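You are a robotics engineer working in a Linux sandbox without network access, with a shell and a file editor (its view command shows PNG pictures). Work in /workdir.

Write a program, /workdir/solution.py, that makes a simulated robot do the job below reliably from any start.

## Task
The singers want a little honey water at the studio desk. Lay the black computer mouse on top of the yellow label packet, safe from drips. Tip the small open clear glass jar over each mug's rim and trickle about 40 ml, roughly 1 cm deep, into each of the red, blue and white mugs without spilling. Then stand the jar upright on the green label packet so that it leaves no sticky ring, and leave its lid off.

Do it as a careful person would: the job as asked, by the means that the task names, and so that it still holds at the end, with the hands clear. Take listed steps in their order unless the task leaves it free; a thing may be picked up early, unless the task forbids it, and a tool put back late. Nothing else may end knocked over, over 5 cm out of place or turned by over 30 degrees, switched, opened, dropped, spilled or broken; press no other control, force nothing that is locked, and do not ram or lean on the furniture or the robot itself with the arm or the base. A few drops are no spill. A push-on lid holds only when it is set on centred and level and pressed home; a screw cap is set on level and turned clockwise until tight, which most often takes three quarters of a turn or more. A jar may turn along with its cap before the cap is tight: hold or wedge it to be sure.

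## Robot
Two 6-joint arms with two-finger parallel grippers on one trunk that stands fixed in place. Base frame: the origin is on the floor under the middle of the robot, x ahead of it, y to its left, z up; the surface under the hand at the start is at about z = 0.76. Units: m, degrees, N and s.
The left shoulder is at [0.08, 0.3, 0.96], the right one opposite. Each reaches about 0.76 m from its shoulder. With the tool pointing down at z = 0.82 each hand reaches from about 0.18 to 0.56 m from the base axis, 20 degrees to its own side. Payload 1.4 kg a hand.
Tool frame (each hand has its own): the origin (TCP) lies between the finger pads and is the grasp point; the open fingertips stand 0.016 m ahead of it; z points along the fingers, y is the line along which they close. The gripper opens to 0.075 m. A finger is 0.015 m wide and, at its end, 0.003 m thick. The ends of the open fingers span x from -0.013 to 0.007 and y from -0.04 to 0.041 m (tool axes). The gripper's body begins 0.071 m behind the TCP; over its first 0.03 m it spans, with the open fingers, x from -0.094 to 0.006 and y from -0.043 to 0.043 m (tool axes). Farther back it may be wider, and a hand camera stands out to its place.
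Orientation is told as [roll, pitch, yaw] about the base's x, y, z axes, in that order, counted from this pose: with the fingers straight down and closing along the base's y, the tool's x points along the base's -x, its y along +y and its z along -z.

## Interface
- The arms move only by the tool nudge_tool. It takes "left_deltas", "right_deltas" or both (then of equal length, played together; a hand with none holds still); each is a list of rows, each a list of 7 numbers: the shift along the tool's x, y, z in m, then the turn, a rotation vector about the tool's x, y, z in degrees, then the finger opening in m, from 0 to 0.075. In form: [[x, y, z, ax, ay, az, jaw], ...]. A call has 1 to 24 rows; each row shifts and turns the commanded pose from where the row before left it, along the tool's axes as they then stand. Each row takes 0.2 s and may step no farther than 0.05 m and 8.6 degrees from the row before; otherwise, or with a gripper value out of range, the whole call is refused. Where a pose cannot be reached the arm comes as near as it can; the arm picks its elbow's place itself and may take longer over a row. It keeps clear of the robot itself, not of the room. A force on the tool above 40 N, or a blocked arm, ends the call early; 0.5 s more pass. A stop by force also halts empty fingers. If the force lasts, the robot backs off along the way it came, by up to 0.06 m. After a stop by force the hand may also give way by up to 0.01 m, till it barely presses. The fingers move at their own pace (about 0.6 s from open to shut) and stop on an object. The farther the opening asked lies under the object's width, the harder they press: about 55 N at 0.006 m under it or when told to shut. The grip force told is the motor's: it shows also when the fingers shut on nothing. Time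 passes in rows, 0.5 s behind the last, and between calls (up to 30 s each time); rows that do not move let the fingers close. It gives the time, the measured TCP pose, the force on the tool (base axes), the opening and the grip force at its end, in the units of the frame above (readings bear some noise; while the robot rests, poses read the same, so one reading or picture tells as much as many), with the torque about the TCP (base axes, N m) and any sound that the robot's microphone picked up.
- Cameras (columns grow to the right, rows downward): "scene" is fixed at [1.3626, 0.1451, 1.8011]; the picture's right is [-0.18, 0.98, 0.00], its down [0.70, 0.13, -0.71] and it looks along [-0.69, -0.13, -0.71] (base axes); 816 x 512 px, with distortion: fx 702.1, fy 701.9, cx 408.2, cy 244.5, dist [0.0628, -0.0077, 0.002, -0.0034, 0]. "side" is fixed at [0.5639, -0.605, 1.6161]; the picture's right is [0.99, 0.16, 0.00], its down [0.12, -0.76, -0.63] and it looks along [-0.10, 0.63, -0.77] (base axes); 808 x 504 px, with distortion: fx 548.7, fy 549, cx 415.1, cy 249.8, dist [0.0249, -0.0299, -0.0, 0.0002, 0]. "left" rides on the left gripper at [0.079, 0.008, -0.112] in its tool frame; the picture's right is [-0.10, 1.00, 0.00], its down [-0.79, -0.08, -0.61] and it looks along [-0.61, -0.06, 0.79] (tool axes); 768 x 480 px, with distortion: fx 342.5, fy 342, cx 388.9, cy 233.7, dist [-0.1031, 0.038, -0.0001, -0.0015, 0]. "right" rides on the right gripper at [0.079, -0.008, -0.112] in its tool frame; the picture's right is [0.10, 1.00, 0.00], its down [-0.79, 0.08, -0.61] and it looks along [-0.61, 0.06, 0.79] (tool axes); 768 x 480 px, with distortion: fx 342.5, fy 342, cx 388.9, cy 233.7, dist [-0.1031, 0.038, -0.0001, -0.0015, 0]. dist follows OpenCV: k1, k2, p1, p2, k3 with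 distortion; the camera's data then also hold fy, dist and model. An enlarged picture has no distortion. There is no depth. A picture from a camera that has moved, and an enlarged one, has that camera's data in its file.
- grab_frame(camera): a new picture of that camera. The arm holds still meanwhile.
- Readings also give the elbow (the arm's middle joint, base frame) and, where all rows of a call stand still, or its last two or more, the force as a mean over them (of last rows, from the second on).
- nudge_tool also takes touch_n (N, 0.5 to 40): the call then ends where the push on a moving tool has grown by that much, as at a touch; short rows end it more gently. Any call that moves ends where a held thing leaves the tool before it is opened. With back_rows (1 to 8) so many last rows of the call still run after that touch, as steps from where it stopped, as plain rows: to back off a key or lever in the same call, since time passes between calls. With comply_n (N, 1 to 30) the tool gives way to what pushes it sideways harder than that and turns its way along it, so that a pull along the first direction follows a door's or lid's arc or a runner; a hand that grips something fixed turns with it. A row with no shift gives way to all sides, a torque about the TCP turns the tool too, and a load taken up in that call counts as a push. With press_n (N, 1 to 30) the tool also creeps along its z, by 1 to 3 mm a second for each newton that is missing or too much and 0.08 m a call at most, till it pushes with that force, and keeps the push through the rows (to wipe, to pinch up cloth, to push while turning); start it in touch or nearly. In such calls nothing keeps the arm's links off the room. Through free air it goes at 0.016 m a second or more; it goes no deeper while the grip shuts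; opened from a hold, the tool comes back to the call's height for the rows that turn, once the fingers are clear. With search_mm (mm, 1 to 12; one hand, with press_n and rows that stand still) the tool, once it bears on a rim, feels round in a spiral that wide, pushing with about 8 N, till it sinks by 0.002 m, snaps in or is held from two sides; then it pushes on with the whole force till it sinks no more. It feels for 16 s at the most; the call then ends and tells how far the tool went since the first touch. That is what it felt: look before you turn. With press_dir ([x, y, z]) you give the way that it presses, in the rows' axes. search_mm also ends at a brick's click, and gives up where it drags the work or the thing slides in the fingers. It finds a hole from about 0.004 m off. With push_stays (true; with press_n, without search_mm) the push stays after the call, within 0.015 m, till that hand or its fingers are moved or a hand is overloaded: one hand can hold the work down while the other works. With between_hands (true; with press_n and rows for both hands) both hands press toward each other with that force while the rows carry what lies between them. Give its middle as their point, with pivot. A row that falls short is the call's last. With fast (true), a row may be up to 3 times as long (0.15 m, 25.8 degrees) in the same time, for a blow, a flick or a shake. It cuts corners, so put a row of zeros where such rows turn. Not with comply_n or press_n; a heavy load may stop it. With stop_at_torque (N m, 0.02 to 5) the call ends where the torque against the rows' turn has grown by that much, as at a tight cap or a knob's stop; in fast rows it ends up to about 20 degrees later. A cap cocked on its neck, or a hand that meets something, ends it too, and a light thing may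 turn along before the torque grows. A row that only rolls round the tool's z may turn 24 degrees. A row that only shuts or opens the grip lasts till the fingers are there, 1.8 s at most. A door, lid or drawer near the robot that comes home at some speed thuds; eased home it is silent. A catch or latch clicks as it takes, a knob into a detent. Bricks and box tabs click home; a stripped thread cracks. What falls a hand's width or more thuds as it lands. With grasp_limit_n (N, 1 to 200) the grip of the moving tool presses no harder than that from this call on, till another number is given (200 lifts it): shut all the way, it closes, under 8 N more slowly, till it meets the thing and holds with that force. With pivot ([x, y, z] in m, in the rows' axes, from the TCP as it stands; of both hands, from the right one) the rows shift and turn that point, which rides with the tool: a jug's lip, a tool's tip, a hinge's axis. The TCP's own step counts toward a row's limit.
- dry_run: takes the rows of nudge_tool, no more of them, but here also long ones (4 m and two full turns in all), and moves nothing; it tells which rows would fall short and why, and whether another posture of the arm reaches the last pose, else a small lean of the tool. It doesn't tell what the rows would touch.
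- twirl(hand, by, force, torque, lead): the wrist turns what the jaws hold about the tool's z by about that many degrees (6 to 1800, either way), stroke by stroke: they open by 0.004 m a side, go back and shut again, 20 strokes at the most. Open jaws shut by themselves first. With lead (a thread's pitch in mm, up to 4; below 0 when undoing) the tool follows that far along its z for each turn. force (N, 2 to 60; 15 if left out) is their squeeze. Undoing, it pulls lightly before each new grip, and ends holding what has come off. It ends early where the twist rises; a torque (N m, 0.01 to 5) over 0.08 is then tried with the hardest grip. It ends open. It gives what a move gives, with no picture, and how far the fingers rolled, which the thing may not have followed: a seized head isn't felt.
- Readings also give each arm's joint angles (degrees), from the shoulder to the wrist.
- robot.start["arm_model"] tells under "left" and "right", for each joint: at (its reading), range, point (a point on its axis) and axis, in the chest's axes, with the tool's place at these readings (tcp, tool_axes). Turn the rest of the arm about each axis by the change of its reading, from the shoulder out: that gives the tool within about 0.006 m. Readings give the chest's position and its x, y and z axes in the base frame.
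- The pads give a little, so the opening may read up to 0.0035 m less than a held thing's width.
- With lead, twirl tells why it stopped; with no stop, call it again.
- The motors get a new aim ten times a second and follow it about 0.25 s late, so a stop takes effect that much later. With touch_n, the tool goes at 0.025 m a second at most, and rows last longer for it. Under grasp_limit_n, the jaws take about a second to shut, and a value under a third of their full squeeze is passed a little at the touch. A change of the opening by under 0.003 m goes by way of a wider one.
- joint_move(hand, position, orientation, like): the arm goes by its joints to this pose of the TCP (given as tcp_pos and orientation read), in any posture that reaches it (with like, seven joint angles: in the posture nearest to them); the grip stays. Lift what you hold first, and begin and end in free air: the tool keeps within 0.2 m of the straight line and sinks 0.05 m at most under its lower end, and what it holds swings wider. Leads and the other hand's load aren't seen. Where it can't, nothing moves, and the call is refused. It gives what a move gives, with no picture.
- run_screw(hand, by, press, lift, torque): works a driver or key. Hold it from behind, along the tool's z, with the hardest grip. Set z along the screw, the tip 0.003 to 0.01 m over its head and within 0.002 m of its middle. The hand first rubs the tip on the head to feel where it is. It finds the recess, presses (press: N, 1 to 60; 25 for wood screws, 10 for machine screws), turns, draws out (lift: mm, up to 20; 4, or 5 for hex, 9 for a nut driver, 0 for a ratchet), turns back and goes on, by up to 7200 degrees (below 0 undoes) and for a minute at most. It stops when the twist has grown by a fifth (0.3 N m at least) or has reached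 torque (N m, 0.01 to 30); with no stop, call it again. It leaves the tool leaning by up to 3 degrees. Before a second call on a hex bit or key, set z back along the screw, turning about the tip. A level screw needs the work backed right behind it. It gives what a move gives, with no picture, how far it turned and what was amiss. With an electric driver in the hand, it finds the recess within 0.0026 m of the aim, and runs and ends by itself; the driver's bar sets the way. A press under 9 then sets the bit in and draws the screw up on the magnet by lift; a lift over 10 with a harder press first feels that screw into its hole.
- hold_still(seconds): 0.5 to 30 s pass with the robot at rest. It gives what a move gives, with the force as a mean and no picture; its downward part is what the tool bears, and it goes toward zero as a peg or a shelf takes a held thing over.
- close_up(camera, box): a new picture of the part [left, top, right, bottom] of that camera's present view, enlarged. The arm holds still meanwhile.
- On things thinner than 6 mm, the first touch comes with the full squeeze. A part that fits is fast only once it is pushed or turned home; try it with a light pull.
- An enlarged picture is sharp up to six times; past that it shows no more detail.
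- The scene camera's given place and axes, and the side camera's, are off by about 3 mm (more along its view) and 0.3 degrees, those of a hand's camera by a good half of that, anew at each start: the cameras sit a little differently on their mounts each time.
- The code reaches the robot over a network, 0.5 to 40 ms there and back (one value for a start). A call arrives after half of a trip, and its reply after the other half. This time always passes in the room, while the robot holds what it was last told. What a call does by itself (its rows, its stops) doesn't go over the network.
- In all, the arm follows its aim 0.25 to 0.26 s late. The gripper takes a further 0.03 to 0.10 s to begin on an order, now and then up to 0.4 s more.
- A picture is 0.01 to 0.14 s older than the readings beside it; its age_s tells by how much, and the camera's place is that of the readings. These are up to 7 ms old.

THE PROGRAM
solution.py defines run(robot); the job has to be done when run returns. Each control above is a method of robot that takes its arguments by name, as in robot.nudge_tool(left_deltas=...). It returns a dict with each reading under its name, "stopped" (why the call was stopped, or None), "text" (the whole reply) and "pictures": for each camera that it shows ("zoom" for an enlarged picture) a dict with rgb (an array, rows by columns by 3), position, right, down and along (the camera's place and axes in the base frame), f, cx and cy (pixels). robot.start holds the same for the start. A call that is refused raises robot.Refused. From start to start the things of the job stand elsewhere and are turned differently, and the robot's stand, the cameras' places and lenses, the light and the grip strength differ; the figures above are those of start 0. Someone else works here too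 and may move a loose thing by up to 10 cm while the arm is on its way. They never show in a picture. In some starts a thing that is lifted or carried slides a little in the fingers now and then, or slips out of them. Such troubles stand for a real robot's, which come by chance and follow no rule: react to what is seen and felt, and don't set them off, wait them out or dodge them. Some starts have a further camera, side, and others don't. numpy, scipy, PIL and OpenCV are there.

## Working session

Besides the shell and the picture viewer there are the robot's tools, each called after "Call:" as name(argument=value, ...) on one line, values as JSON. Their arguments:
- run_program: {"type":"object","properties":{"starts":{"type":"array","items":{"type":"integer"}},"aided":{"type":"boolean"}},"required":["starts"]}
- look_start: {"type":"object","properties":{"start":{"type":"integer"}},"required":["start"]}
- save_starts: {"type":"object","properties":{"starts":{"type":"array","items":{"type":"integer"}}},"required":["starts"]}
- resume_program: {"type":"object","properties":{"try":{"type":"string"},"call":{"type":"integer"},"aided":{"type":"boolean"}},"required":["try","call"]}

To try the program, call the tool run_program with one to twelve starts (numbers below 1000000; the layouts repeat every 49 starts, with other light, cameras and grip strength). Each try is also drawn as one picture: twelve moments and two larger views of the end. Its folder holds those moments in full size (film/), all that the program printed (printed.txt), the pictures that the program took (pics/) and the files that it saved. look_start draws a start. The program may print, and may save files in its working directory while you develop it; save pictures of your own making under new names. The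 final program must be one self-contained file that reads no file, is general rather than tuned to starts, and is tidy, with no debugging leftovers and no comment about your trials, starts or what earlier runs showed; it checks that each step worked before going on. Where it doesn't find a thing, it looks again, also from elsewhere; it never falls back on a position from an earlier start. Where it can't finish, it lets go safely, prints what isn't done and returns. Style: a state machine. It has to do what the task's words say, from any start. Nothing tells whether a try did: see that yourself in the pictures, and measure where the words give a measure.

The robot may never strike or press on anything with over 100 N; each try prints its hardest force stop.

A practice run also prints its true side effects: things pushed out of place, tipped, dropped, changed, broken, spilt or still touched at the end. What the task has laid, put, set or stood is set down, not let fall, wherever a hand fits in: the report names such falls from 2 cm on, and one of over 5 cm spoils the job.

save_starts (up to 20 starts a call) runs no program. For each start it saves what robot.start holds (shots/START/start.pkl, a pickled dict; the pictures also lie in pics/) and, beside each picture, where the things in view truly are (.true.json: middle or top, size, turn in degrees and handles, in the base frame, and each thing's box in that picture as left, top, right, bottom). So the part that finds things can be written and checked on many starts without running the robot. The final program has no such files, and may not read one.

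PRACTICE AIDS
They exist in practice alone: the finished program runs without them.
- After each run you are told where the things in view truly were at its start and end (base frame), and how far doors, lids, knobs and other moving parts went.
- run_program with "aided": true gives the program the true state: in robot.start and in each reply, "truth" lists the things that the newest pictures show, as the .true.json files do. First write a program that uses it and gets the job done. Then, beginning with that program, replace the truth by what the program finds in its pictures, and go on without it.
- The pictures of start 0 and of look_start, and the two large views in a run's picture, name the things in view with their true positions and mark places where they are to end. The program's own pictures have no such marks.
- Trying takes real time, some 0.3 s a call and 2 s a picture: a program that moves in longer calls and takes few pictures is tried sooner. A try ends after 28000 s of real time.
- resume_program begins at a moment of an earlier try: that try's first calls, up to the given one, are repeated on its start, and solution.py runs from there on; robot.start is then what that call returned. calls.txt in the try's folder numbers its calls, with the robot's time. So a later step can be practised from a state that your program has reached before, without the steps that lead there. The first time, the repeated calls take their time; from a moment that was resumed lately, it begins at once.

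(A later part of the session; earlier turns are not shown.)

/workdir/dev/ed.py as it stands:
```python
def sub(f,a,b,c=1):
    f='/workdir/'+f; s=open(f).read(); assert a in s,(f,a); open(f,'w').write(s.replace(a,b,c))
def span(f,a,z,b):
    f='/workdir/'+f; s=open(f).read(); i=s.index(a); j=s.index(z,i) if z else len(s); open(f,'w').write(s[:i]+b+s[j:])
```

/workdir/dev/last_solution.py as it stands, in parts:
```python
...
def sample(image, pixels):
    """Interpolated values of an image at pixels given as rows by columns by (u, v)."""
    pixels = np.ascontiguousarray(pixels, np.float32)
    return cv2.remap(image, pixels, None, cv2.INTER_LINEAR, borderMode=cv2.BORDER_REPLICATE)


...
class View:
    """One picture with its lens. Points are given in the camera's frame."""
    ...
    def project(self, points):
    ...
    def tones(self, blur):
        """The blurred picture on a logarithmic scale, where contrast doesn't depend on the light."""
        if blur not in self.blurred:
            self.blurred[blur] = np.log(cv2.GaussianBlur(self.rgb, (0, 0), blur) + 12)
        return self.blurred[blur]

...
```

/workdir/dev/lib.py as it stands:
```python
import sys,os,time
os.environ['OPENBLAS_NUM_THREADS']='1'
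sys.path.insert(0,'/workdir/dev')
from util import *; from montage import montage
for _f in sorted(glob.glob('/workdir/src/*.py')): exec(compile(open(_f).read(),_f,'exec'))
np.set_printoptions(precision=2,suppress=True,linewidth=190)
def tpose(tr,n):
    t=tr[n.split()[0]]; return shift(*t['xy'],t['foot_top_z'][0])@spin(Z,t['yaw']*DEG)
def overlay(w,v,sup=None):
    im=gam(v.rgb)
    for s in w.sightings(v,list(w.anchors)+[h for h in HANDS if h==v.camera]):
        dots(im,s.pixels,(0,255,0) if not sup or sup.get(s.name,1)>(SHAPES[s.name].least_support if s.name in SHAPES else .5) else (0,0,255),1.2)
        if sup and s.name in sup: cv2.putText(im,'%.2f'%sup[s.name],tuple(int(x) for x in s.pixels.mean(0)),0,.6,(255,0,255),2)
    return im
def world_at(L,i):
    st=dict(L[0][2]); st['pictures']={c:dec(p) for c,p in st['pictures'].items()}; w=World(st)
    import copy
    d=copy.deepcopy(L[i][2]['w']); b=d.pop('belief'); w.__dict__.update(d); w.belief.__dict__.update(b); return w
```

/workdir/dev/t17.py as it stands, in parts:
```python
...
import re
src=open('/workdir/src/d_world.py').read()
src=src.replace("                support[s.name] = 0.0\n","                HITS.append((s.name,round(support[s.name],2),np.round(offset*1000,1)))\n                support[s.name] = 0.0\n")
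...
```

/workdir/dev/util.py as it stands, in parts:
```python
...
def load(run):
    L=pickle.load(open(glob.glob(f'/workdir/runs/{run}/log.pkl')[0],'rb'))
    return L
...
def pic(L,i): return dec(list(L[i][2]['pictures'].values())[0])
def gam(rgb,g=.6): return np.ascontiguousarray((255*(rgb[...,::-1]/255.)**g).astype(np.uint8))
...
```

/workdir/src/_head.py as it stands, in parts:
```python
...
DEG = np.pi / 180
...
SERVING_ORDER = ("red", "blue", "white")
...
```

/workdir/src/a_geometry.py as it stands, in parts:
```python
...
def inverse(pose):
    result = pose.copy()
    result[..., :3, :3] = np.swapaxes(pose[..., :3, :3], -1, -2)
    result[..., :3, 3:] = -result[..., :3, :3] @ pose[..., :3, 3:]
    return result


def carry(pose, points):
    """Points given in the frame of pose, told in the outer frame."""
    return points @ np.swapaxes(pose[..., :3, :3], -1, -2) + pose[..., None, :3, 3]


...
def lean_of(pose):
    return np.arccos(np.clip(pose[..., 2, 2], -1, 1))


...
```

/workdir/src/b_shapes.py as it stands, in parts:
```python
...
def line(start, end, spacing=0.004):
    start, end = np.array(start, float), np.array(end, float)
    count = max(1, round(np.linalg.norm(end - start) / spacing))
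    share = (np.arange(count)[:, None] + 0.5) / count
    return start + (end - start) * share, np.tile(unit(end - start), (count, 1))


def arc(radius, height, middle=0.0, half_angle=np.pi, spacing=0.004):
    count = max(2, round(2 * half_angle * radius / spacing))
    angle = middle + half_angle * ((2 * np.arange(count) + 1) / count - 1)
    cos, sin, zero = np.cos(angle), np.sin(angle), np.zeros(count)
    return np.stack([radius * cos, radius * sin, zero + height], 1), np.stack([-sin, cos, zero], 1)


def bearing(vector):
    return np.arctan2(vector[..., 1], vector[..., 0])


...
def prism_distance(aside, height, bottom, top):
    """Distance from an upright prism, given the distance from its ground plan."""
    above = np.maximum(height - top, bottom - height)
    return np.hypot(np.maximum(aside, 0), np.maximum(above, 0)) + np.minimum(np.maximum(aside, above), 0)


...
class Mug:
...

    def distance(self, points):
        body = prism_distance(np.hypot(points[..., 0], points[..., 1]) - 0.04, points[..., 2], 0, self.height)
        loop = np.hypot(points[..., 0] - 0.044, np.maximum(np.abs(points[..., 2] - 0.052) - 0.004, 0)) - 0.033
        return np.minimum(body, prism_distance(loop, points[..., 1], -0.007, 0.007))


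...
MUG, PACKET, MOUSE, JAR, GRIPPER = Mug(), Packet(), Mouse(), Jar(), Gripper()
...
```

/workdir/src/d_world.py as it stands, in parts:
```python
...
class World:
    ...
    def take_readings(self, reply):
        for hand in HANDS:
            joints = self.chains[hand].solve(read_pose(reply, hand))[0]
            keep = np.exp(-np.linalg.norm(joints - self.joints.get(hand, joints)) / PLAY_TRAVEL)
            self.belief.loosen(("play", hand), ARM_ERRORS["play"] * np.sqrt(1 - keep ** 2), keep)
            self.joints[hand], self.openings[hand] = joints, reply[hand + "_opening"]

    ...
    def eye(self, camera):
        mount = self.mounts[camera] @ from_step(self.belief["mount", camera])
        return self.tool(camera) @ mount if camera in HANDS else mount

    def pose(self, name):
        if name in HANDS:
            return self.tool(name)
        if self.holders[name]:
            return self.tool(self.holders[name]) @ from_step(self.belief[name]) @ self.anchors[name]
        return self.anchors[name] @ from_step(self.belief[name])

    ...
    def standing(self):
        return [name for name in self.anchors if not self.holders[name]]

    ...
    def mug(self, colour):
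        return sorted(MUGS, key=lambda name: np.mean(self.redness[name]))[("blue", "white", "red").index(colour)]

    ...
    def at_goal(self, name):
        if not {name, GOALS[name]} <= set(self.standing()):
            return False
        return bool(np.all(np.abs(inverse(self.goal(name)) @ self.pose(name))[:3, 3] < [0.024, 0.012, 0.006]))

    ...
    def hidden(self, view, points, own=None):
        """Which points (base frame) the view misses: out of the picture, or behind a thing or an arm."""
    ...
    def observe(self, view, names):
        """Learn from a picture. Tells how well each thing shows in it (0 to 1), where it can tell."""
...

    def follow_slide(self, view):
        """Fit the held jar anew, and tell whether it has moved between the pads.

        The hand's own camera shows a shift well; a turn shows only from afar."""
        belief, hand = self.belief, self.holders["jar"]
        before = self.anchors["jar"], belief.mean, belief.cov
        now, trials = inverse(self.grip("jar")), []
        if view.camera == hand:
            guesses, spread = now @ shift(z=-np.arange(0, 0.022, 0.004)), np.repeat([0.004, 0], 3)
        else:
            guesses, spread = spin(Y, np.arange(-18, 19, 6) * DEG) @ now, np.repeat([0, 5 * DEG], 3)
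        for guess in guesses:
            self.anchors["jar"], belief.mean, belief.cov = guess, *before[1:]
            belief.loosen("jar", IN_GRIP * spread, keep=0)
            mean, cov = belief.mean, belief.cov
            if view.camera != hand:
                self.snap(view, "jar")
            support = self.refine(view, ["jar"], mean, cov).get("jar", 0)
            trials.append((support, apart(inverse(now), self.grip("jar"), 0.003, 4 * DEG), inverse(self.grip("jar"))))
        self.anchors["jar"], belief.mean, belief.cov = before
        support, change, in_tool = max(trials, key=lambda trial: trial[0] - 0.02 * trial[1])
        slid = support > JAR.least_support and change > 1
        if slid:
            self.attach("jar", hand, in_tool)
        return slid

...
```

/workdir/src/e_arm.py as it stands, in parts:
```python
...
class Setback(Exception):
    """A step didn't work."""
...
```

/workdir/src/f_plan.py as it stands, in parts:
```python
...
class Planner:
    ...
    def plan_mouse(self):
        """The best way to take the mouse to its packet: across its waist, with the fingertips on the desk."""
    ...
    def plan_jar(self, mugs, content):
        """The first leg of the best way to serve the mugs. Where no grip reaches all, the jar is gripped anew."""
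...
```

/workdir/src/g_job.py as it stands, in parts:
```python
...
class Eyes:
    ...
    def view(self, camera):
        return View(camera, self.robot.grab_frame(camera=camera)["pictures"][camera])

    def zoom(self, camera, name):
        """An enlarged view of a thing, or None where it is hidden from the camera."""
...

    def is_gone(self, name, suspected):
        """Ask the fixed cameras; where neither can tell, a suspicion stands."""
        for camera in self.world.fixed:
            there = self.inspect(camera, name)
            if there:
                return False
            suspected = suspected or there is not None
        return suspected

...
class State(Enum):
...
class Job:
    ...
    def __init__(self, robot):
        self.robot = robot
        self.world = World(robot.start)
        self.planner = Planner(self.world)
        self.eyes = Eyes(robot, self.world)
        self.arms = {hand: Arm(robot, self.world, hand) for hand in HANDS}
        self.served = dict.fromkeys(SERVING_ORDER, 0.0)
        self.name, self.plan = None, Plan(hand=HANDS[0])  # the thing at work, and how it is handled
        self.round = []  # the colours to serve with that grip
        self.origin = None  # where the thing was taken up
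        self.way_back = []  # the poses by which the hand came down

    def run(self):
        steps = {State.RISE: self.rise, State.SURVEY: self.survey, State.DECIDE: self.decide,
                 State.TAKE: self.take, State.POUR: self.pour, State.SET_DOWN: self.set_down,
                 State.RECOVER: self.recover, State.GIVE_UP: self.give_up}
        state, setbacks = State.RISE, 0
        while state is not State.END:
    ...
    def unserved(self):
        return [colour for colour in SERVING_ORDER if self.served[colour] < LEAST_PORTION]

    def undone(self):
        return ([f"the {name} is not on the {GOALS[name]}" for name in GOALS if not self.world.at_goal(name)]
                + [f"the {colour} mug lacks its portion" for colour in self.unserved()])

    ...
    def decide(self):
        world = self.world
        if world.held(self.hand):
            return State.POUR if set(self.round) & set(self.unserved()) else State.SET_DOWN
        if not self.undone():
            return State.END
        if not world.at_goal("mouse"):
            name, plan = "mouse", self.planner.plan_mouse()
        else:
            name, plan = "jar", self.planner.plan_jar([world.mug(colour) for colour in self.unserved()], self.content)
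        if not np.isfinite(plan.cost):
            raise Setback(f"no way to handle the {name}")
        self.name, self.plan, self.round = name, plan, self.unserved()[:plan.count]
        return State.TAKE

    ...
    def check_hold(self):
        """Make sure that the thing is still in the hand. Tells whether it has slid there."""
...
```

```bash
cd /workdir; grep -H "NO SIDE\|^[A-Z_]*: \|Not done\|The job\|slide .* True" runs/017_*/printed.txt | sed 's/runs.017_//;s/.printed.txt//' | cut -c1-150
cd dev; cat > v18.py <<'E'
from lib import *
rows=[]
for run in sys.argv[1:]:
    L=load(run); got={}
    for i,(f,k,r) in enumerate(L):
        if 'mug' in r:
            w=world_at(L,i); v=View(k['camera'],pic(L,i)); m=w.mug(r['mug'][1]); w.observe(v,[m])
            T=inverse(w.eye(v.camera))@w.pose(m); c=v.project(carry(T,np.array([[0,0,.095]])))[0]; s=v.focal[0]/T[2,3]*.046
            u,vv=np.meshgrid(np.linspace(-s,s,158),np.linspace(-s,s,158)); im=sample(v.rgb,np.dstack([u+c[0],vv+c[1]]))
            got[k['camera'],r['mug'][1],r['mug'][0]]=gam(im,.7)
    rows.append(np.hstack([got.get((c,col,t),np.zeros((158,158,3),np.uint8)) for c in('scene','side') for col in SERVING_ORDER for t in('before','after')]))
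cv2.imwrite('/workdir/out/m1.png',np.vstack(rows))
E
python3 v18.py $(cd ../runs; ls -d 017_*)
```

```text
start14:TAKE: stopped in row 12 (left hand): the held thing left the tool; the commanded pose is now the measured one
start14:The job is done.
start16:NO SIDE
start16:The job is done.
start18:  123 slide scene True [-2.5 -0.9 51.1] dip 30.1  lean 67.0 true 67 [10.3  1.2 -1.1]
start18:  124 slide right True [ 0.9  0.3 52.1] dip 30.1  lean 67.0 true 67 [ 7.2 -1.1 -0.6]
start18:The job is done.
start20:NO SIDE
start20:  87 slide right True [-1.4 -0.8 50.2] dip 28.4  lean 1.3 true 1 [ 3.1 -5.1 -1.3]
start20:The job is done.
start23:The job is done.
start24:NO SIDE
start24:  132 slide right True [-1.  -0.4 48. ] dip 28.7  lean 0.4 true 2 [10.7 -1.8  1.9]
start24:The job is done.
start25:NO SIDE
start25:  74 slide right True [ 0.1  0.  47. ] dip 29.1  lean 0.5 true 1 [-3.2 -0.4 -2.8]
start25:The job is done.
start26:NO SIDE
start26:  112 slide scene True [-2.1  0.9 52.7] dip 29.2  lean 4.7 true 3 [ 5.8 -1.7  5.3]
start26:  117 slide left True [-0.5  0.2 57.6] dip 29.2  lean 2.3 true 2 [ 5.   1.3 -1.7]
start26:  132 slide scene True [-0.5  0.2 57.6] dip 33.8  lean 4.9 true 3 [6.9 1.5 3.6]
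start26:The job is done.
start27:NO SIDE
start27:The job is done.
start29:NO SIDE
start29:The job is done.
```

View /workdir/out/m1.png

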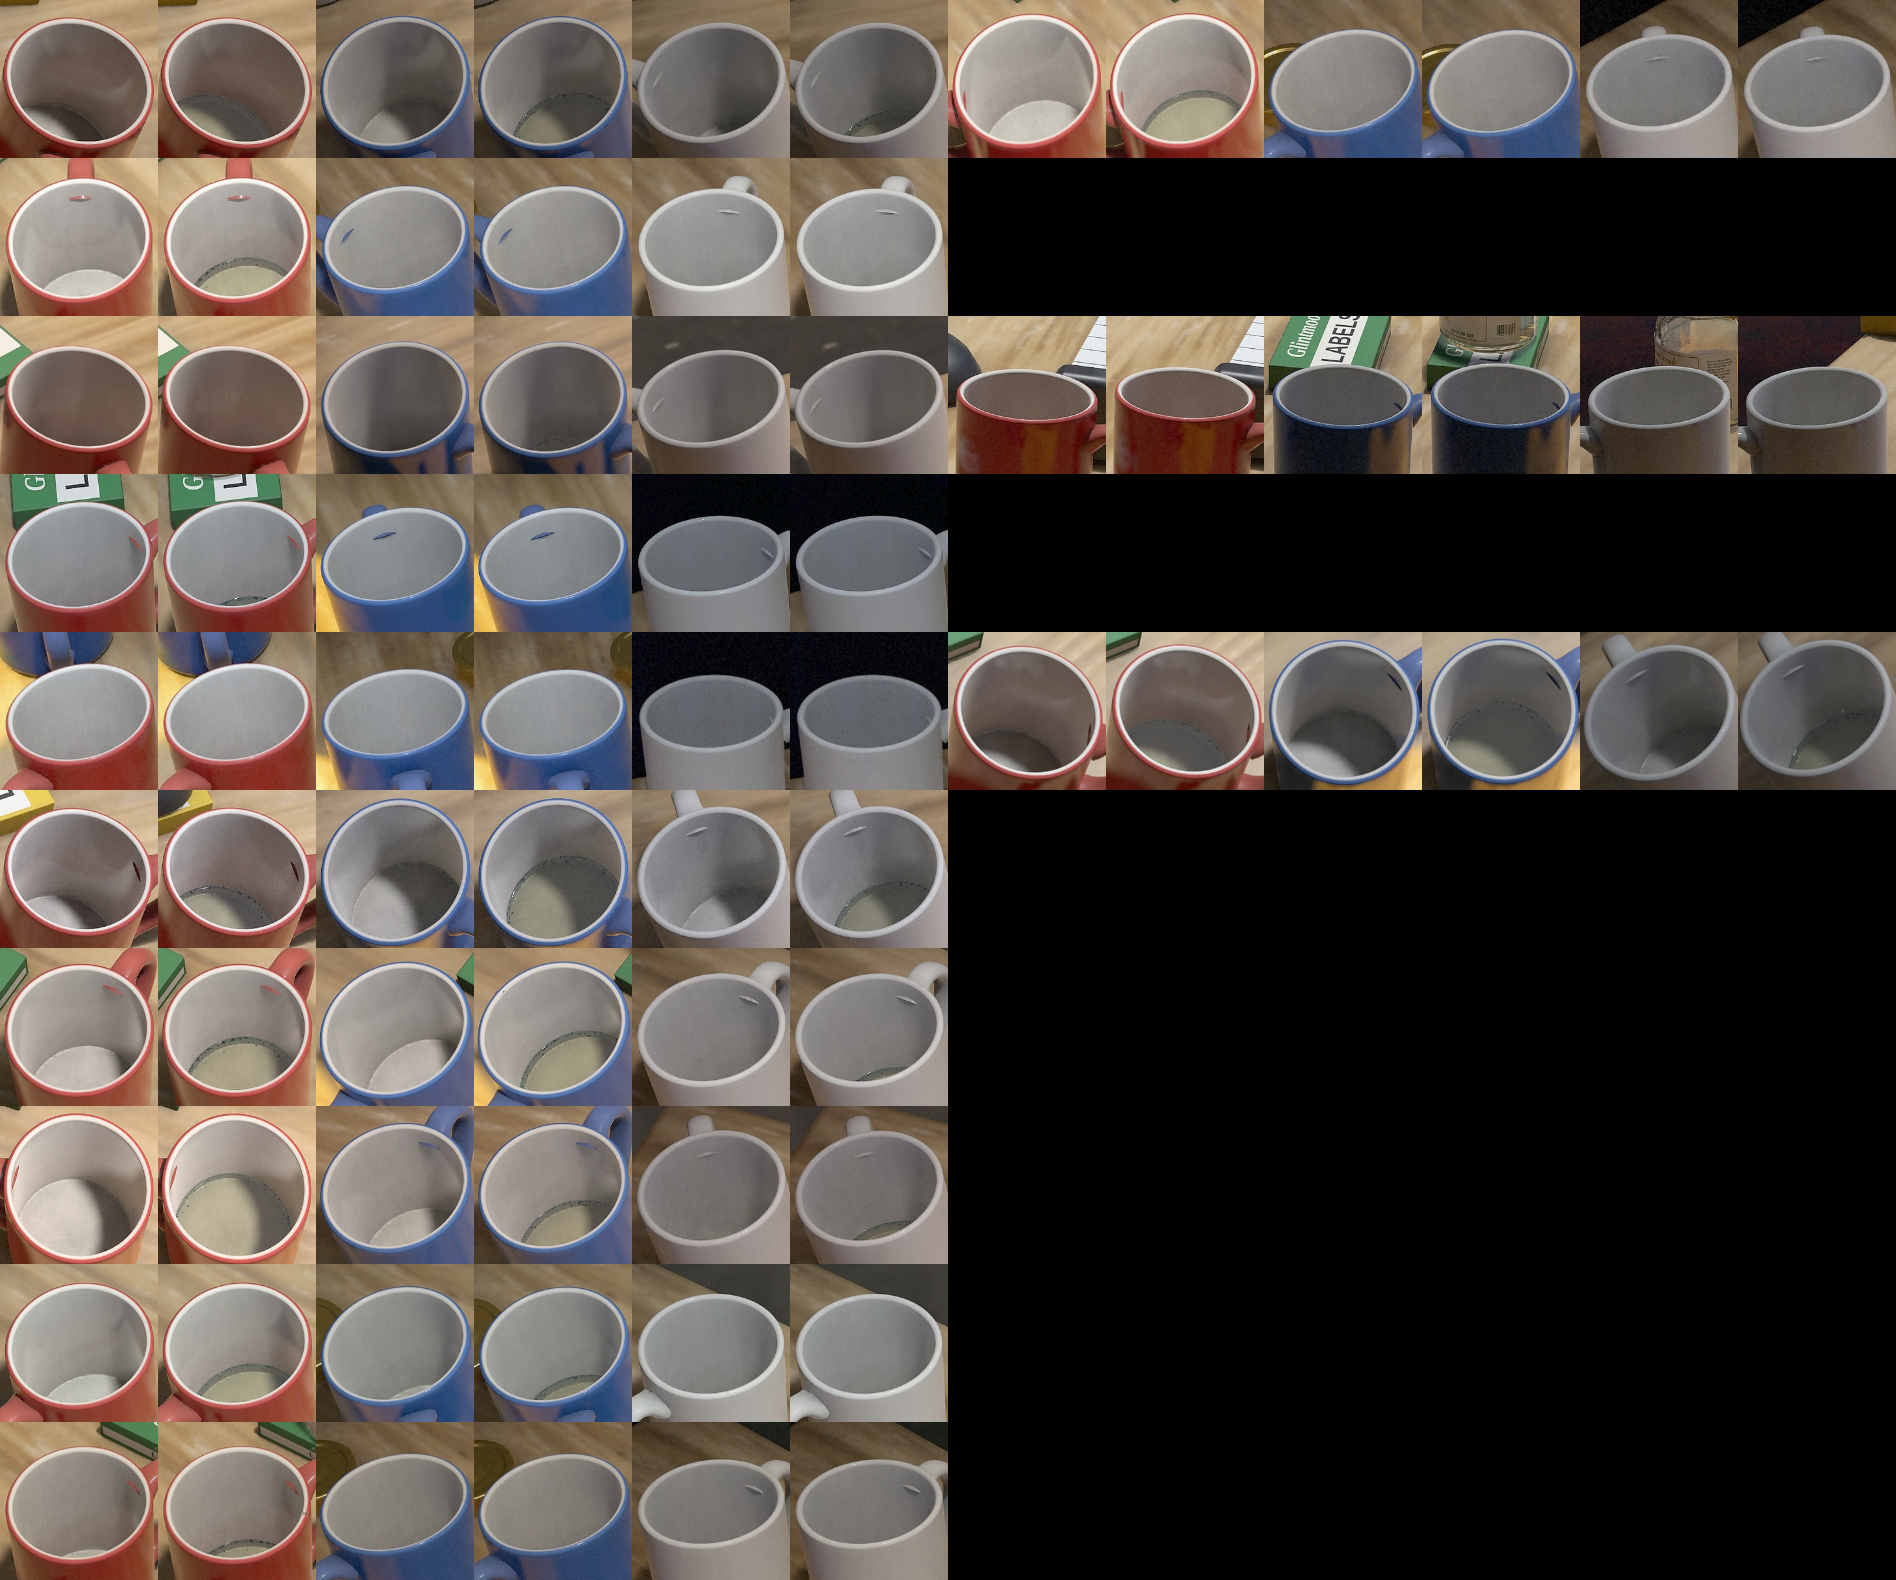

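```bash
cd /workdir/dev; cat > v19.py <<'E'
from lib import *
def wall(v,T,r=.0358,half=.7,W=64):
    far=bearing(inverse(T)[:3,3])+np.pi; z,a=np.meshgrid(np.arange(.030,-.004,-.0002),far+np.linspace(-half,half,W),indexing='ij')
    im=sample(v.rgb,v.project(carry(T,np.stack([r*np.cos(a),r*np.sin(a),z],-1).reshape(-1,3))).reshape(*z.shape,2))
    im=np.clip(128+(im/np.median(im[:30],(0,1))-1)*300,0,255).astype(np.uint8)[...,::-1].copy()
    for k in range(0,30,5):
        y=int((30-k)*5); cv2.line(im,(0,y),(4 if k%10 else 9,y),(0,255,0))
    return im
tiles=[]
for run in sys.argv[1:]:
    L=load(run); got={}
    for i,(f,k,r) in enumerate(L):
        if 'mug' in r:
            w=world_at(L,i); v=View(k['camera'],pic(L,i)); m=w.mug(r['mug'][1]); w.observe(v,[m])
            T=inverse(w.eye(v.camera))@w.pose(m); e=inverse(T)[:3,3]
            if (e[2]-.095)/np.hypot(*e[:2])*.07>.088: got[k['camera'],r['mug'][1],r['mug'][0]]=wall(v,T)
    for (c,col,t) in got:
        if t=='after' and (c,col,'before') in got:
            im=np.hstack([got[c,col,'before'],got[c,col,t],np.zeros((170,10,3),np.uint8)]); cv2.putText(im,run[9:]+col,(12,12),0,.45,(0,255,255)); tiles.append(im)
while len(tiles)%8: tiles.append(tiles[0]*0)
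cv2.imwrite('/workdir/out/m1.png',cv2.resize(np.vstack([np.hstack(tiles[k:k+8]) for k in range(0,len(tiles),8)]),None,fx=1.5,fy=1.5))
E
python3 v19.py $(cd ../runs; ls -d 017_*)
```

```text
(no output)
```

View /workdir/out/m1.png

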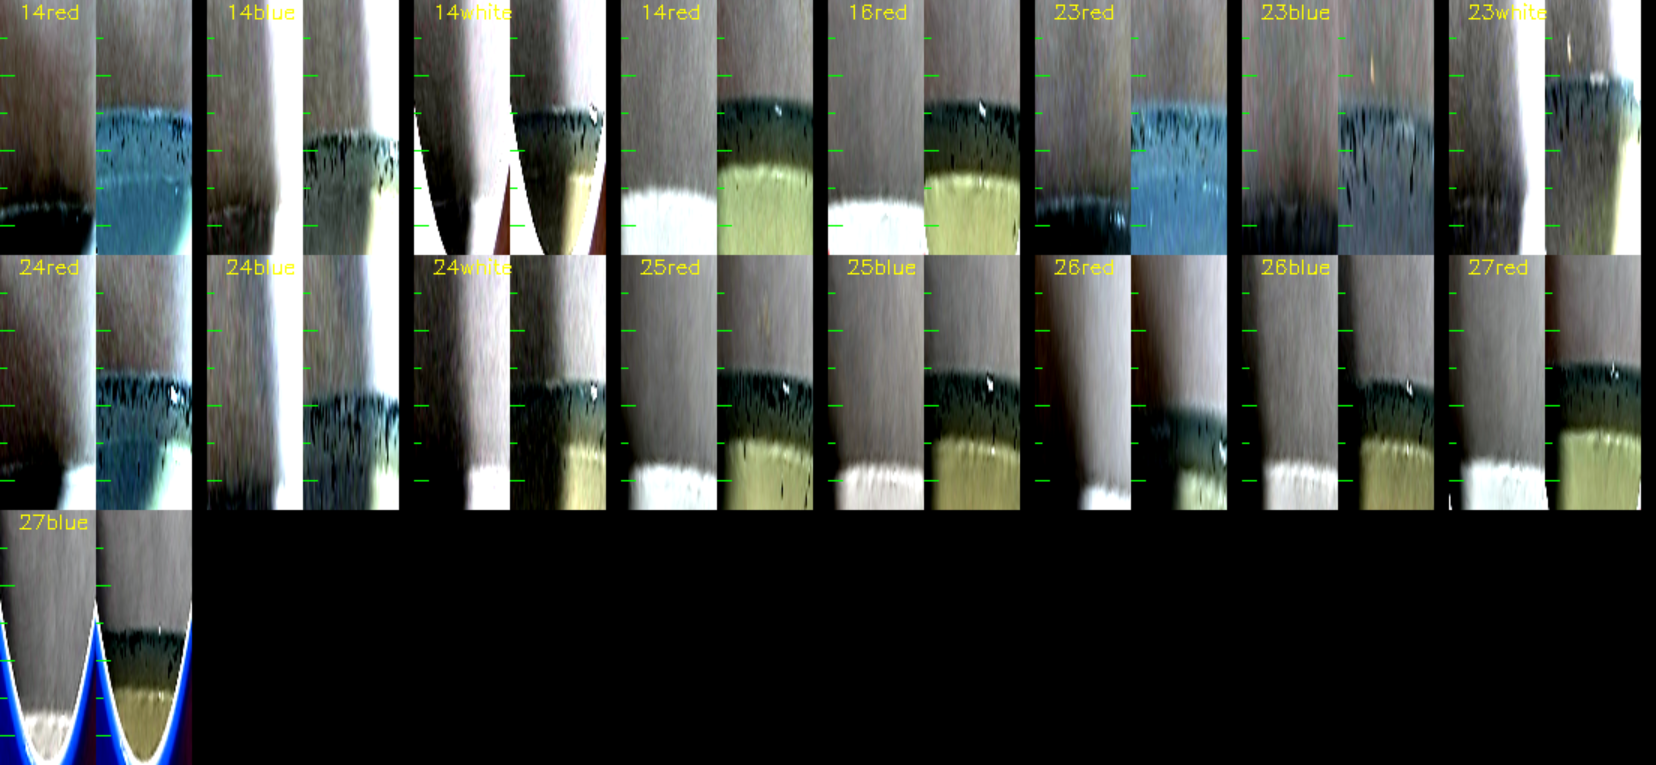

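```bash
cd /workdir/dev; cat t11.py | head -30; cat > t19.py <<'E'
from lib import *
E=[]
for run in sys.argv[1:]:
    L=load(run); o=run[4:]
    idx=[i for i,(f,k,r) in enumerate(L) if f=='nudge_tool' and len(list(k.values())[0])==7 and i+1<len(L) and L[i+1][0]=='nudge_tool' and len(list(L[i+1][1].values())[0])==7 and 'w' in L[i-1][2] and L[i-1][2]['w']['holders'].get('jar')]
    for i in idx:
        w=world_at(L,i-1); h=w.holders['jar']; e0=lean_of(w.pose('jar'))/DEG
        if e0<40: continue
        t=lambda j:next((x for x in L[j][2].get('truth') or [] if x['name']=='honey jar'),None)
        a,b=t(i-1),t(i); w.take_readings(L[i][2]); w.weights[h]-=.39; e1=lean_of(w.pose('jar'))/DEG
        o+=f" | {i} {e0:.1f}/{a and a['tilt']} {e1:.1f}/{b and b['tilt']}"
        if b: E.append(e1-b['tilt'])
    print(o)
print(np.mean(E),np.std(E)); print(b)
E
python3 t19.py $(cd ../runs; ls -d 016_* 017_*); python3 v13.py $(cd ../runs; ls -d 017_*)
```

```text
from lib import *
def fine(op):
    f=[np.linspace(a,b,30) for rib in GRIPPER.ribs for a,b in zip(rib,rib[1:])]
    return np.vstack(GRIPPER.both_sides(np.vstack(f),op))
for run in sys.argv[1:]:
    L=load(run)
    for i,(n,k,r) in enumerate(L):
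        if n=='nudge_tool' and i+2<len(L) and 'w' in L[i-1][2] and L[i+1][0]==n and L[i+2][0]==n and L[i-1][2]['w']['holders'].get('jar') and 'jar' in L[i-1][2]['w']['anchors']:
            w=world_at(L,i-1); h=w.holders['jar']
            if lean_of(w.pose('jar'))<40*DEG: continue
            l0=lean_of(w.pose('jar')); w.take_readings(r); J=w.pose('jar'); T=w.tool(h); G=w.grip('jar')
            if lean_of(J)<l0: continue
            d=unit(np.r_[-J[2,:2],0]); lip=carry(J,(d*JAR.lip_radius+[0,0,JAR.height])[None])[0]
            fw=np.arcsin(d@unit(np.r_[G[:2,2],0]))/DEG
            P=carry(T,fine(.07))-lip; out=unit(np.r_[J[:2,2],0]); side=np.cross([0,0,1],out)
            z=np.linspace(0,.06,30); S=np.sqrt(2*z/9.8)[:,None]*0.25*out-z[:,None]*[0,0,1]
            dist=np.linalg.norm(P[:,None]-S,axis=2); a,b=np.unravel_index(dist.argmin(),dist.shape)
            m=min(MUGS,key=lambda m:np.linalg.norm(w.pose(m)[:2,3]-lip[:2])); o=lip-w.pose(m)[:3,3]
            print(run,i,'z %.0f dip %.0f fw %.0f lean %.1f->%.1f'%(G[2,3]*1e3,np.arcsin(-G[2,2])/DEG,fw,l0/DEG,lean_of(J)/DEG),'clear %.1f at drop %.0f'%(dist.min()*1e3,z[b]*1e3),'lip',np.array([o@out,o@side,o[2]-MUG.height])*1e3)
start1 | 88 52.4/52 71.0/71 | 103 60.1/60 78.7/79 | 118 68.1/68 87.8/88
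start10 | 83 52.6/53 71.2/72 | 102 60.1/60 79.4/79 | 117 68.9/68 88.7/88
start11 | 85 53.4/53 70.7/71 | 104 59.8/60 78.9/79 | 119 67.8/67 88.1/88
start15 | 102 51.2/51 71.4/71 | 117 59.7/60 79.6/79 | 133 68.6/69 88.9/90
start19 | 96 52.1/53 71.4/72 | 113 60.3/62 79.6/81 | 128 68.4/69 88.8/90
start21 | 85 52.1/53 70.9/71 | 101 60.1/60 79.0/79 | 116 67.9/67 88.5/87
start22 | 89 52.4/52 70.8/70 | 112 60.0/59 78.5/78 | 130 67.7/67 87.3/87
start30 | 86 52.1/52 71.4/71 | 101 60.1/60 79.7/80 | 116 69.1/69 88.7/88
start35 | 85 52.4/52 71.0/71 | 105 61.3/61 78.8/79 | 121 68.1/68 87.6/88
start4 | 133 52.4/53 71.1/72 | 148 60.2/60 79.0/79 | 163 68.3/68 88.1/88
start6 | 88 52.2/52 71.0/70 | 103 59.6/59 79.3/79 | 118 68.5/68 88.6/88
start9 | 132 53.1/53 70.9/72 | 153 60.3/60 79.0/79 | 169 68.4/68 87.9/88
start14 | 124 52.6/53 70.9/71 | 141 60.3/60 78.3/78 | 156 67.7/68 87.6/88
start16 | 87 52.9/54 71.0/72 | 102 60.3/61 78.8/80 | 117 68.0/68 87.8/89
start18 | 95 52.7/52 70.8/70 | 110 59.7/60 78.9/79 | 125 67.0/67 87.9/88
start20 | 98 51.7/52 71.2/71 | 113 61.0/61 79.0/79 | 128 68.5/68 87.8/88
start23 | 97 52.3/52 71.3/71 | 114 60.1/60 79.5/79 | 129 68.7/68 88.8/88
start24 | 93 52.9/53 71.0/71 | 108 59.9/60 79.2/79 | 123 68.2/68 88.1/88
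start25 | 86 52.2/53 71.3/71 | 101 60.5/61 79.4/80 | 116 68.7/68 88.4/88
start26 | 94 53.3/52 70.7/70 | 109 60.3/59 78.7/77 | 129 68.0/67 87.7/87
start27 | 92 52.4/53 71.2/71 | 107 60.6/61 79.1/79 | 122 68.6/68 88.1/88
start29 | 86 52.7/52 70.3/70 | 101 59.4/60 78.3/78 | 116 67.2/67 87.4/87
0.03989016350460355 0.6184778441474814
{'name': 'honey jar', 'centre': [0.505, -0.344, 0.918], 'size': [0.07, 0.07, 0.096], 'yaw': 47.0, 'tilt': 87, 'foot_top_z': [0.878, 0.957]}
```

View /workdir/out/m1.png

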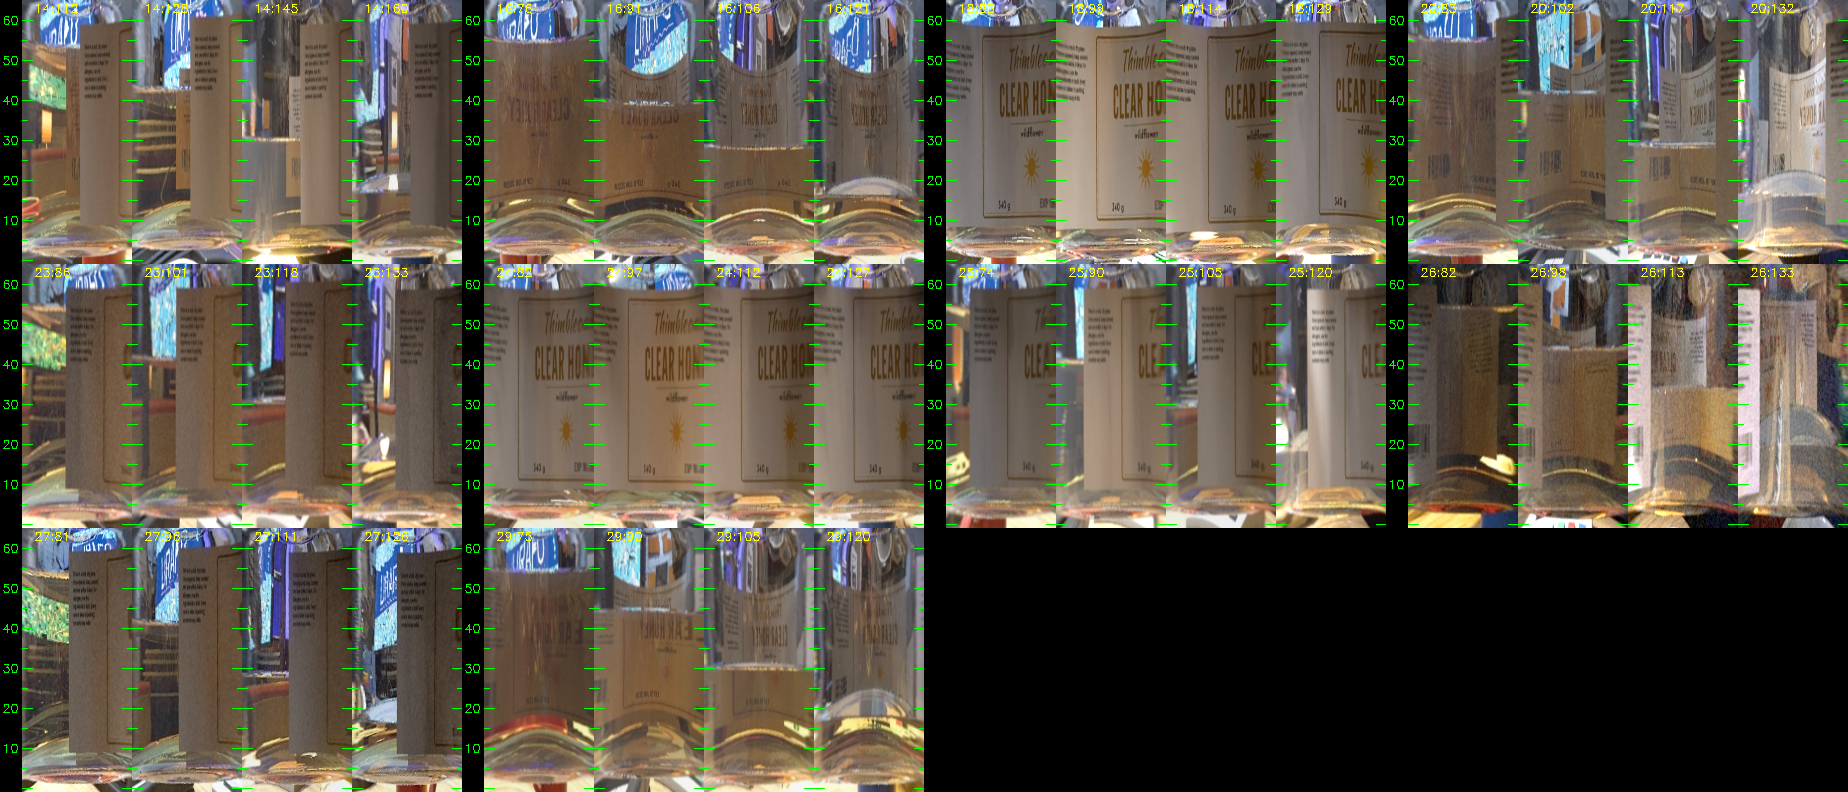

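```bash
cd /workdir/dev; cat > t20.py <<'E'
from lib import *
def waterline(w,view,name):
    local=inverse(w.eye(view.camera))@w.pose(name); eye=inverse(local)[:3,3]
    zs=np.arange(0.005,0.026,0.0005)
    wall=np.array([arc(0.0358,z,bearing(eye)+np.pi,0.35,0.0008)[0] for z in zs])
    exits=wall[0]+(eye-wall[0])*(MUG.height-zs[0])/(eye[2]-zs[0])
    if np.hypot(*exits[:,:2].T).max()>0.034 or w.hidden(view,carry(w.pose(name),exits),name).any(): return None
    p=np.median(sample(view.tones(0.7),view.project(carry(local,wall))),axis=1)
    p=sample(view.tones(0.7),view.project(carry(local,wall)))
    d=np.median(p[4:]-p[:-4],axis=1); s=np.linalg.norm(d-np.median(d,axis=0),axis=1)
    return round(float(s.max()),3),round(float(zs[2:-2][s.argmax()]*1000),1)
for run in sys.argv[1:]:
    L=load(run); got={}
    for i,(f,k,r) in enumerate(L):
        if 'mug' in r:
            w=world_at(L,i); v=View(k['camera'],pic(L,i)); m=w.mug(r['mug'][1]); w.observe(v,[m])
            x=waterline(w,v,m)
            if x: got.setdefault((k['camera'],r['mug'][1]),{})[r['mug'][0]]=x
    for k,x in got.items(): print(run,k,x)
E
python3 t20.py $(cd ../runs; ls -d 017_*)
```

```text
017_start14 ('scene', 'red') {'before': (0.111, 6.0), 'after': (0.205, 16.0)}
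017_start14 ('scene', 'blue') {'before': (0.07, 6.0), 'after': (0.308, 12.0)}
017_start14 ('scene', 'white') {'before': (0.061, 7.0)}
017_start14 ('side', 'red') {'before': (0.287, 6.0), 'after': (0.637, 8.0)}
017_start16 ('scene', 'red') {'before': (0.017, 9.0), 'after': (0.76, 7.0)}
017_start23 ('side', 'red') {'before': (0.07, 6.0), 'after': (0.14, 15.0)}
017_start23 ('side', 'blue') {'before': (0.065, 6.0), 'after': (0.111, 16.0)}
017_start23 ('side', 'white') {'before': (0.048, 7.0), 'after': (0.271, 19.0)}
017_start24 ('scene', 'red') {'before': (0.067, 6.0), 'after': (0.311, 13.5)}
017_start24 ('scene', 'blue') {'before': (0.036, 8.5), 'after': (0.267, 11.5)}
017_start24 ('scene', 'white') {'before': (0.059, 7.5), 'after': (0.382, 12.5)}
017_start25 ('scene', 'red') {'before': (0.018, 24.5), 'after': (0.56, 14.0)}
017_start25 ('scene', 'blue') {'before': (0.032, 7.5), 'after': (0.548, 14.0)}
017_start26 ('scene', 'red') {'before': (0.032, 7.0), 'after': (0.354, 9.5)}
017_start26 ('scene', 'blue') {'before': (0.029, 7.5), 'after': (0.569, 13.0)}
017_start27 ('scene', 'red') {'before': (0.023, 7.5), 'after': (0.634, 6.5)}
```

```bash
cd /workdir/dev; cat > t21.py <<'E'
from lib import *
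import re,copy
def replay(run,mode):
    L=load(run); txt=open(f'/workdir/runs/{run}/printed.txt').read()
    txt=txt[txt.rindex('== take'):]
    slides=[int(x) for x in re.findall(r'^ +(\d+) slide',txt,re.M)]
    w=world_at(L,slides[0]); h=w.holders['jar']; out=[]; up=[]; n=0
    for i in range(slides[0],slides[-1]+1):
        f,k,r=L[i]
        if f=='nudge_tool': w.take_readings(r); continue
        if 'w' not in r: continue
        w.weights=dict(r['w']['weights']); v=View(k['camera'],pic(L,i))
        if i in slides:
            s=w.follow_slide(v); n+=bool(s)
            if mode==2 or (mode==1 and v.camera!=h): w.observe(v,['jar'])
            if v.camera==h:
                t=next((x for j in (i,i-1) for x in L[j][2].get('truth') or [] if x['name']=='honey jar'),None)
                e=lean_of(w.pose('jar'))/DEG
                if t: (out if e>40 else up).append(e-t['tilt'])
        elif f=='grab_frame': w.observe(v,w.standing())
    return out,up,n
import pickle
R={}
for run in sys.argv[2:]:
    for m in (0,1,2): R[run,m]=replay(run,m)
pickle.dump(R,open(sys.argv[1],'wb'))
E
(timeout 570 python3 t21.py ../out/r1.pkl $(cd ../runs; ls -d 016_*) &) ; timeout 570 python3 t21.py ../out/r2.pkl $(cd ../runs; ls -d 017_*); sleep 5; ls ../out/*.pkl
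```

```text
../out/cal_004_start1.pkl
../out/cal_005_start20.pkl
../out/cal_005_start8.pkl
../out/ghost0.pkl
../out/ghost1.pkl
../out/je_004_start1.pkl
../out/je_004_start14.pkl
../out/je_004_start18.pkl
../out/je_005_start20.pkl
../out/je_005_start8.pkl
../out/je_010_start0.pkl
../out/je_010_start147.pkl
../out/je_010_start196.pkl
../out/je_010_start245.pkl
../out/je_010_start49.pkl
../out/je_010_start98.pkl
```

```bash
cd /workdir/dev; sed -i 's/^pickle.dump(R/    pickle.dump(R/' t21.py; (python3 t21.py ../out/r1.pkl $(cd ../runs; ls -d 016_*) & python3 t21.py ../out/r2.pkl $(cd ../runs; ls -d 017_*); wait); python3 - <<'E'
import pickle,numpy as np
R={**pickle.load(open('../out/r1.pkl','rb')),**pickle.load(open('../out/r2.pkl','rb'))}
for m in (0,1,2):
    a=np.concatenate([R[k][0] for k in R if k[1]==m]); b=np.concatenate([R[k][1] for k in R if k[1]==m])
    print(m,len(a),'poise %.2f %.2f max %.1f'%(a.mean(),a.std(),abs(a).max()),'upright rms %.2f max %.1f'%(np.sqrt((b**2).mean()),abs(b).max()),'slides',sum(R[k][2] for k in R if k[1]==m))
E
```

```text
Still running in the background as job /tmp/bash_jobs.1000/b4cbbdb8249c (pid 6807).
```

```bash
cd /workdir/dev && cp -r ../src ../src_bak017 && python3 - <<'E'
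from ed import *
sub('src/b_shapes.py','''    def distance(self, points):
        body = prism_distance(np.hypot(points[..., 0], points[..., 1]) - 0.04''','''    def far_wall(self, eye):
        """Rows of points, from the bottom up, on the part of the inside that a portion wets."""
        return np.array([arc(0.0358, z, bearing(-eye), 0.35, 0.0008)[0] for z in np.arange(0.006, 0.026, 0.0005)])

    def distance(self, points):
        body = prism_distance(np.hypot(points[..., 0], points[..., 1]) - 0.04''')
sub('src/d_world.py','''    def follow_slide(self, view):''','''    def sees_into(self, camera, mug):
        """Whether a camera has a free view down to the bottom of a mug."""
        eye = (inverse(self.pose(mug)) @ self.eye(camera))[:3, 3]
        foot = MUG.far_wall(eye)[0]
        exits = foot + (eye - foot) * (MUG.height - foot[0, 2]) / (eye[2] - foot[0, 2])
        return (np.linalg.norm(exits[:, :2], axis=1).max() < 0.034
                and not self.hidden(self.lenses[camera], carry(self.pose(mug), exits), mug).any())

    def shows_waterline(self, view, mug):
        local = inverse(self.eye(view.camera)) @ self.pose(mug)
        wall = sample(view.tones(0.7), view.project(carry(local, MUG.far_wall(inverse(local)[:3, 3]))))
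        steps = np.median(wall[4:] - wall[:-4], axis=1)
        return np.linalg.norm(steps - np.median(steps, axis=0), axis=1).max() > 0.06

    def follow_slide(self, view):''')
sub('src/g_job.py','''    def is_gone(self, name, suspected):''','''    def looks_dry(self, mug):
        """Whether fixed cameras see into a mug, and find no waterline there."""
        world = self.world
        views = [self.zoom(camera, mug) for camera in world.fixed if world.sees_into(camera, mug)]
        views = [view for view in views if view and world.observe(view, [mug]).get(mug, 0) > MUG.least_support]
        return bool(views) and not any(world.shows_waterline(view, mug) for view in views)

    def is_gone(self, name, suspected):''')
sub('src/g_job.py','''        self.served = dict.fromkeys(SERVING_ORDER, 0.0)
''','''        self.served = dict.fromkeys(SERVING_ORDER, 0.0)  # ml, by the tilt that the jar has reached
        self.missed = []  # mugs that look dry though the jar has given their portion
''')
sub('src/g_job.py','''lacks its portion" for colour in self.unserved()])''','''lacks its portion" for colour in self.missed + self.unserved()])''')
sub('src/g_job.py','''        if not self.undone():
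            return State.END
        if not world.at_goal("mouse"):
            name, plan = "mouse", self.planner.plan_mouse()
        else:
            name, plan = "jar", self.planner.plan_jar([world.mug(colour) for colour in self.unserved()], self.content)
''','''        if not world.at_goal("mouse"):
            name, plan = "mouse", self.planner.plan_mouse()
        elif self.unserved() or not world.at_goal("jar"):
            name, plan = "jar", self.planner.plan_jar([world.mug(colour) for colour in self.unserved()], self.content)
        else:
            return State.END
''')
sub('src/g_job.py','''        self.way_back = []
        self.check_hold()
        return State.DECIDE
''','''        self.way_back = []
        self.check_hold()
        if colour not in self.unserved() and self.eyes.looks_dry(mug):
            self.missed.append(colour)
            raise Setback(f"no honey water shows in the {colour} mug")
        return State.DECIDE
''')
E
```

```text
(no output)
```

```bash
cat /tmp/bash_jobs.1000/b4cbbdb8249c/std*; cd /workdir; diff -r src src_bak017 | grep -c '^[<>]'; grep -n "looks_dry\|sees_into\|far_wall" src/*.py
```

```text
0 66 poise 0.06 0.54 max 1.3 upright rms 1.11 max 5.1 slides 37
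1 66 poise 0.03 0.50 max 1.2 upright rms 0.81 max 5.1 slides 30
2 66 poise 0.17 0.50 max 1.4 upright rms 0.93 max 6.6 slides 24
39
src/b_shapes.py:84:    def far_wall(self, eye):
src/d_world.py:334:    def sees_into(self, camera, mug):
src/d_world.py:337:        foot = MUG.far_wall(eye)[0]
src/d_world.py:344:        wall = sample(view.tones(0.7), view.project(carry(local, MUG.far_wall(inverse(local)[:3, 3]))))
src/g_job.py:36:    def looks_dry(self, mug):
src/g_job.py:39:        views = [self.zoom(camera, mug) for camera in world.fixed if world.sees_into(camera, mug)]
src/g_job.py:259:        if colour not in self.unserved() and self.eyes.looks_dry(mug):
```

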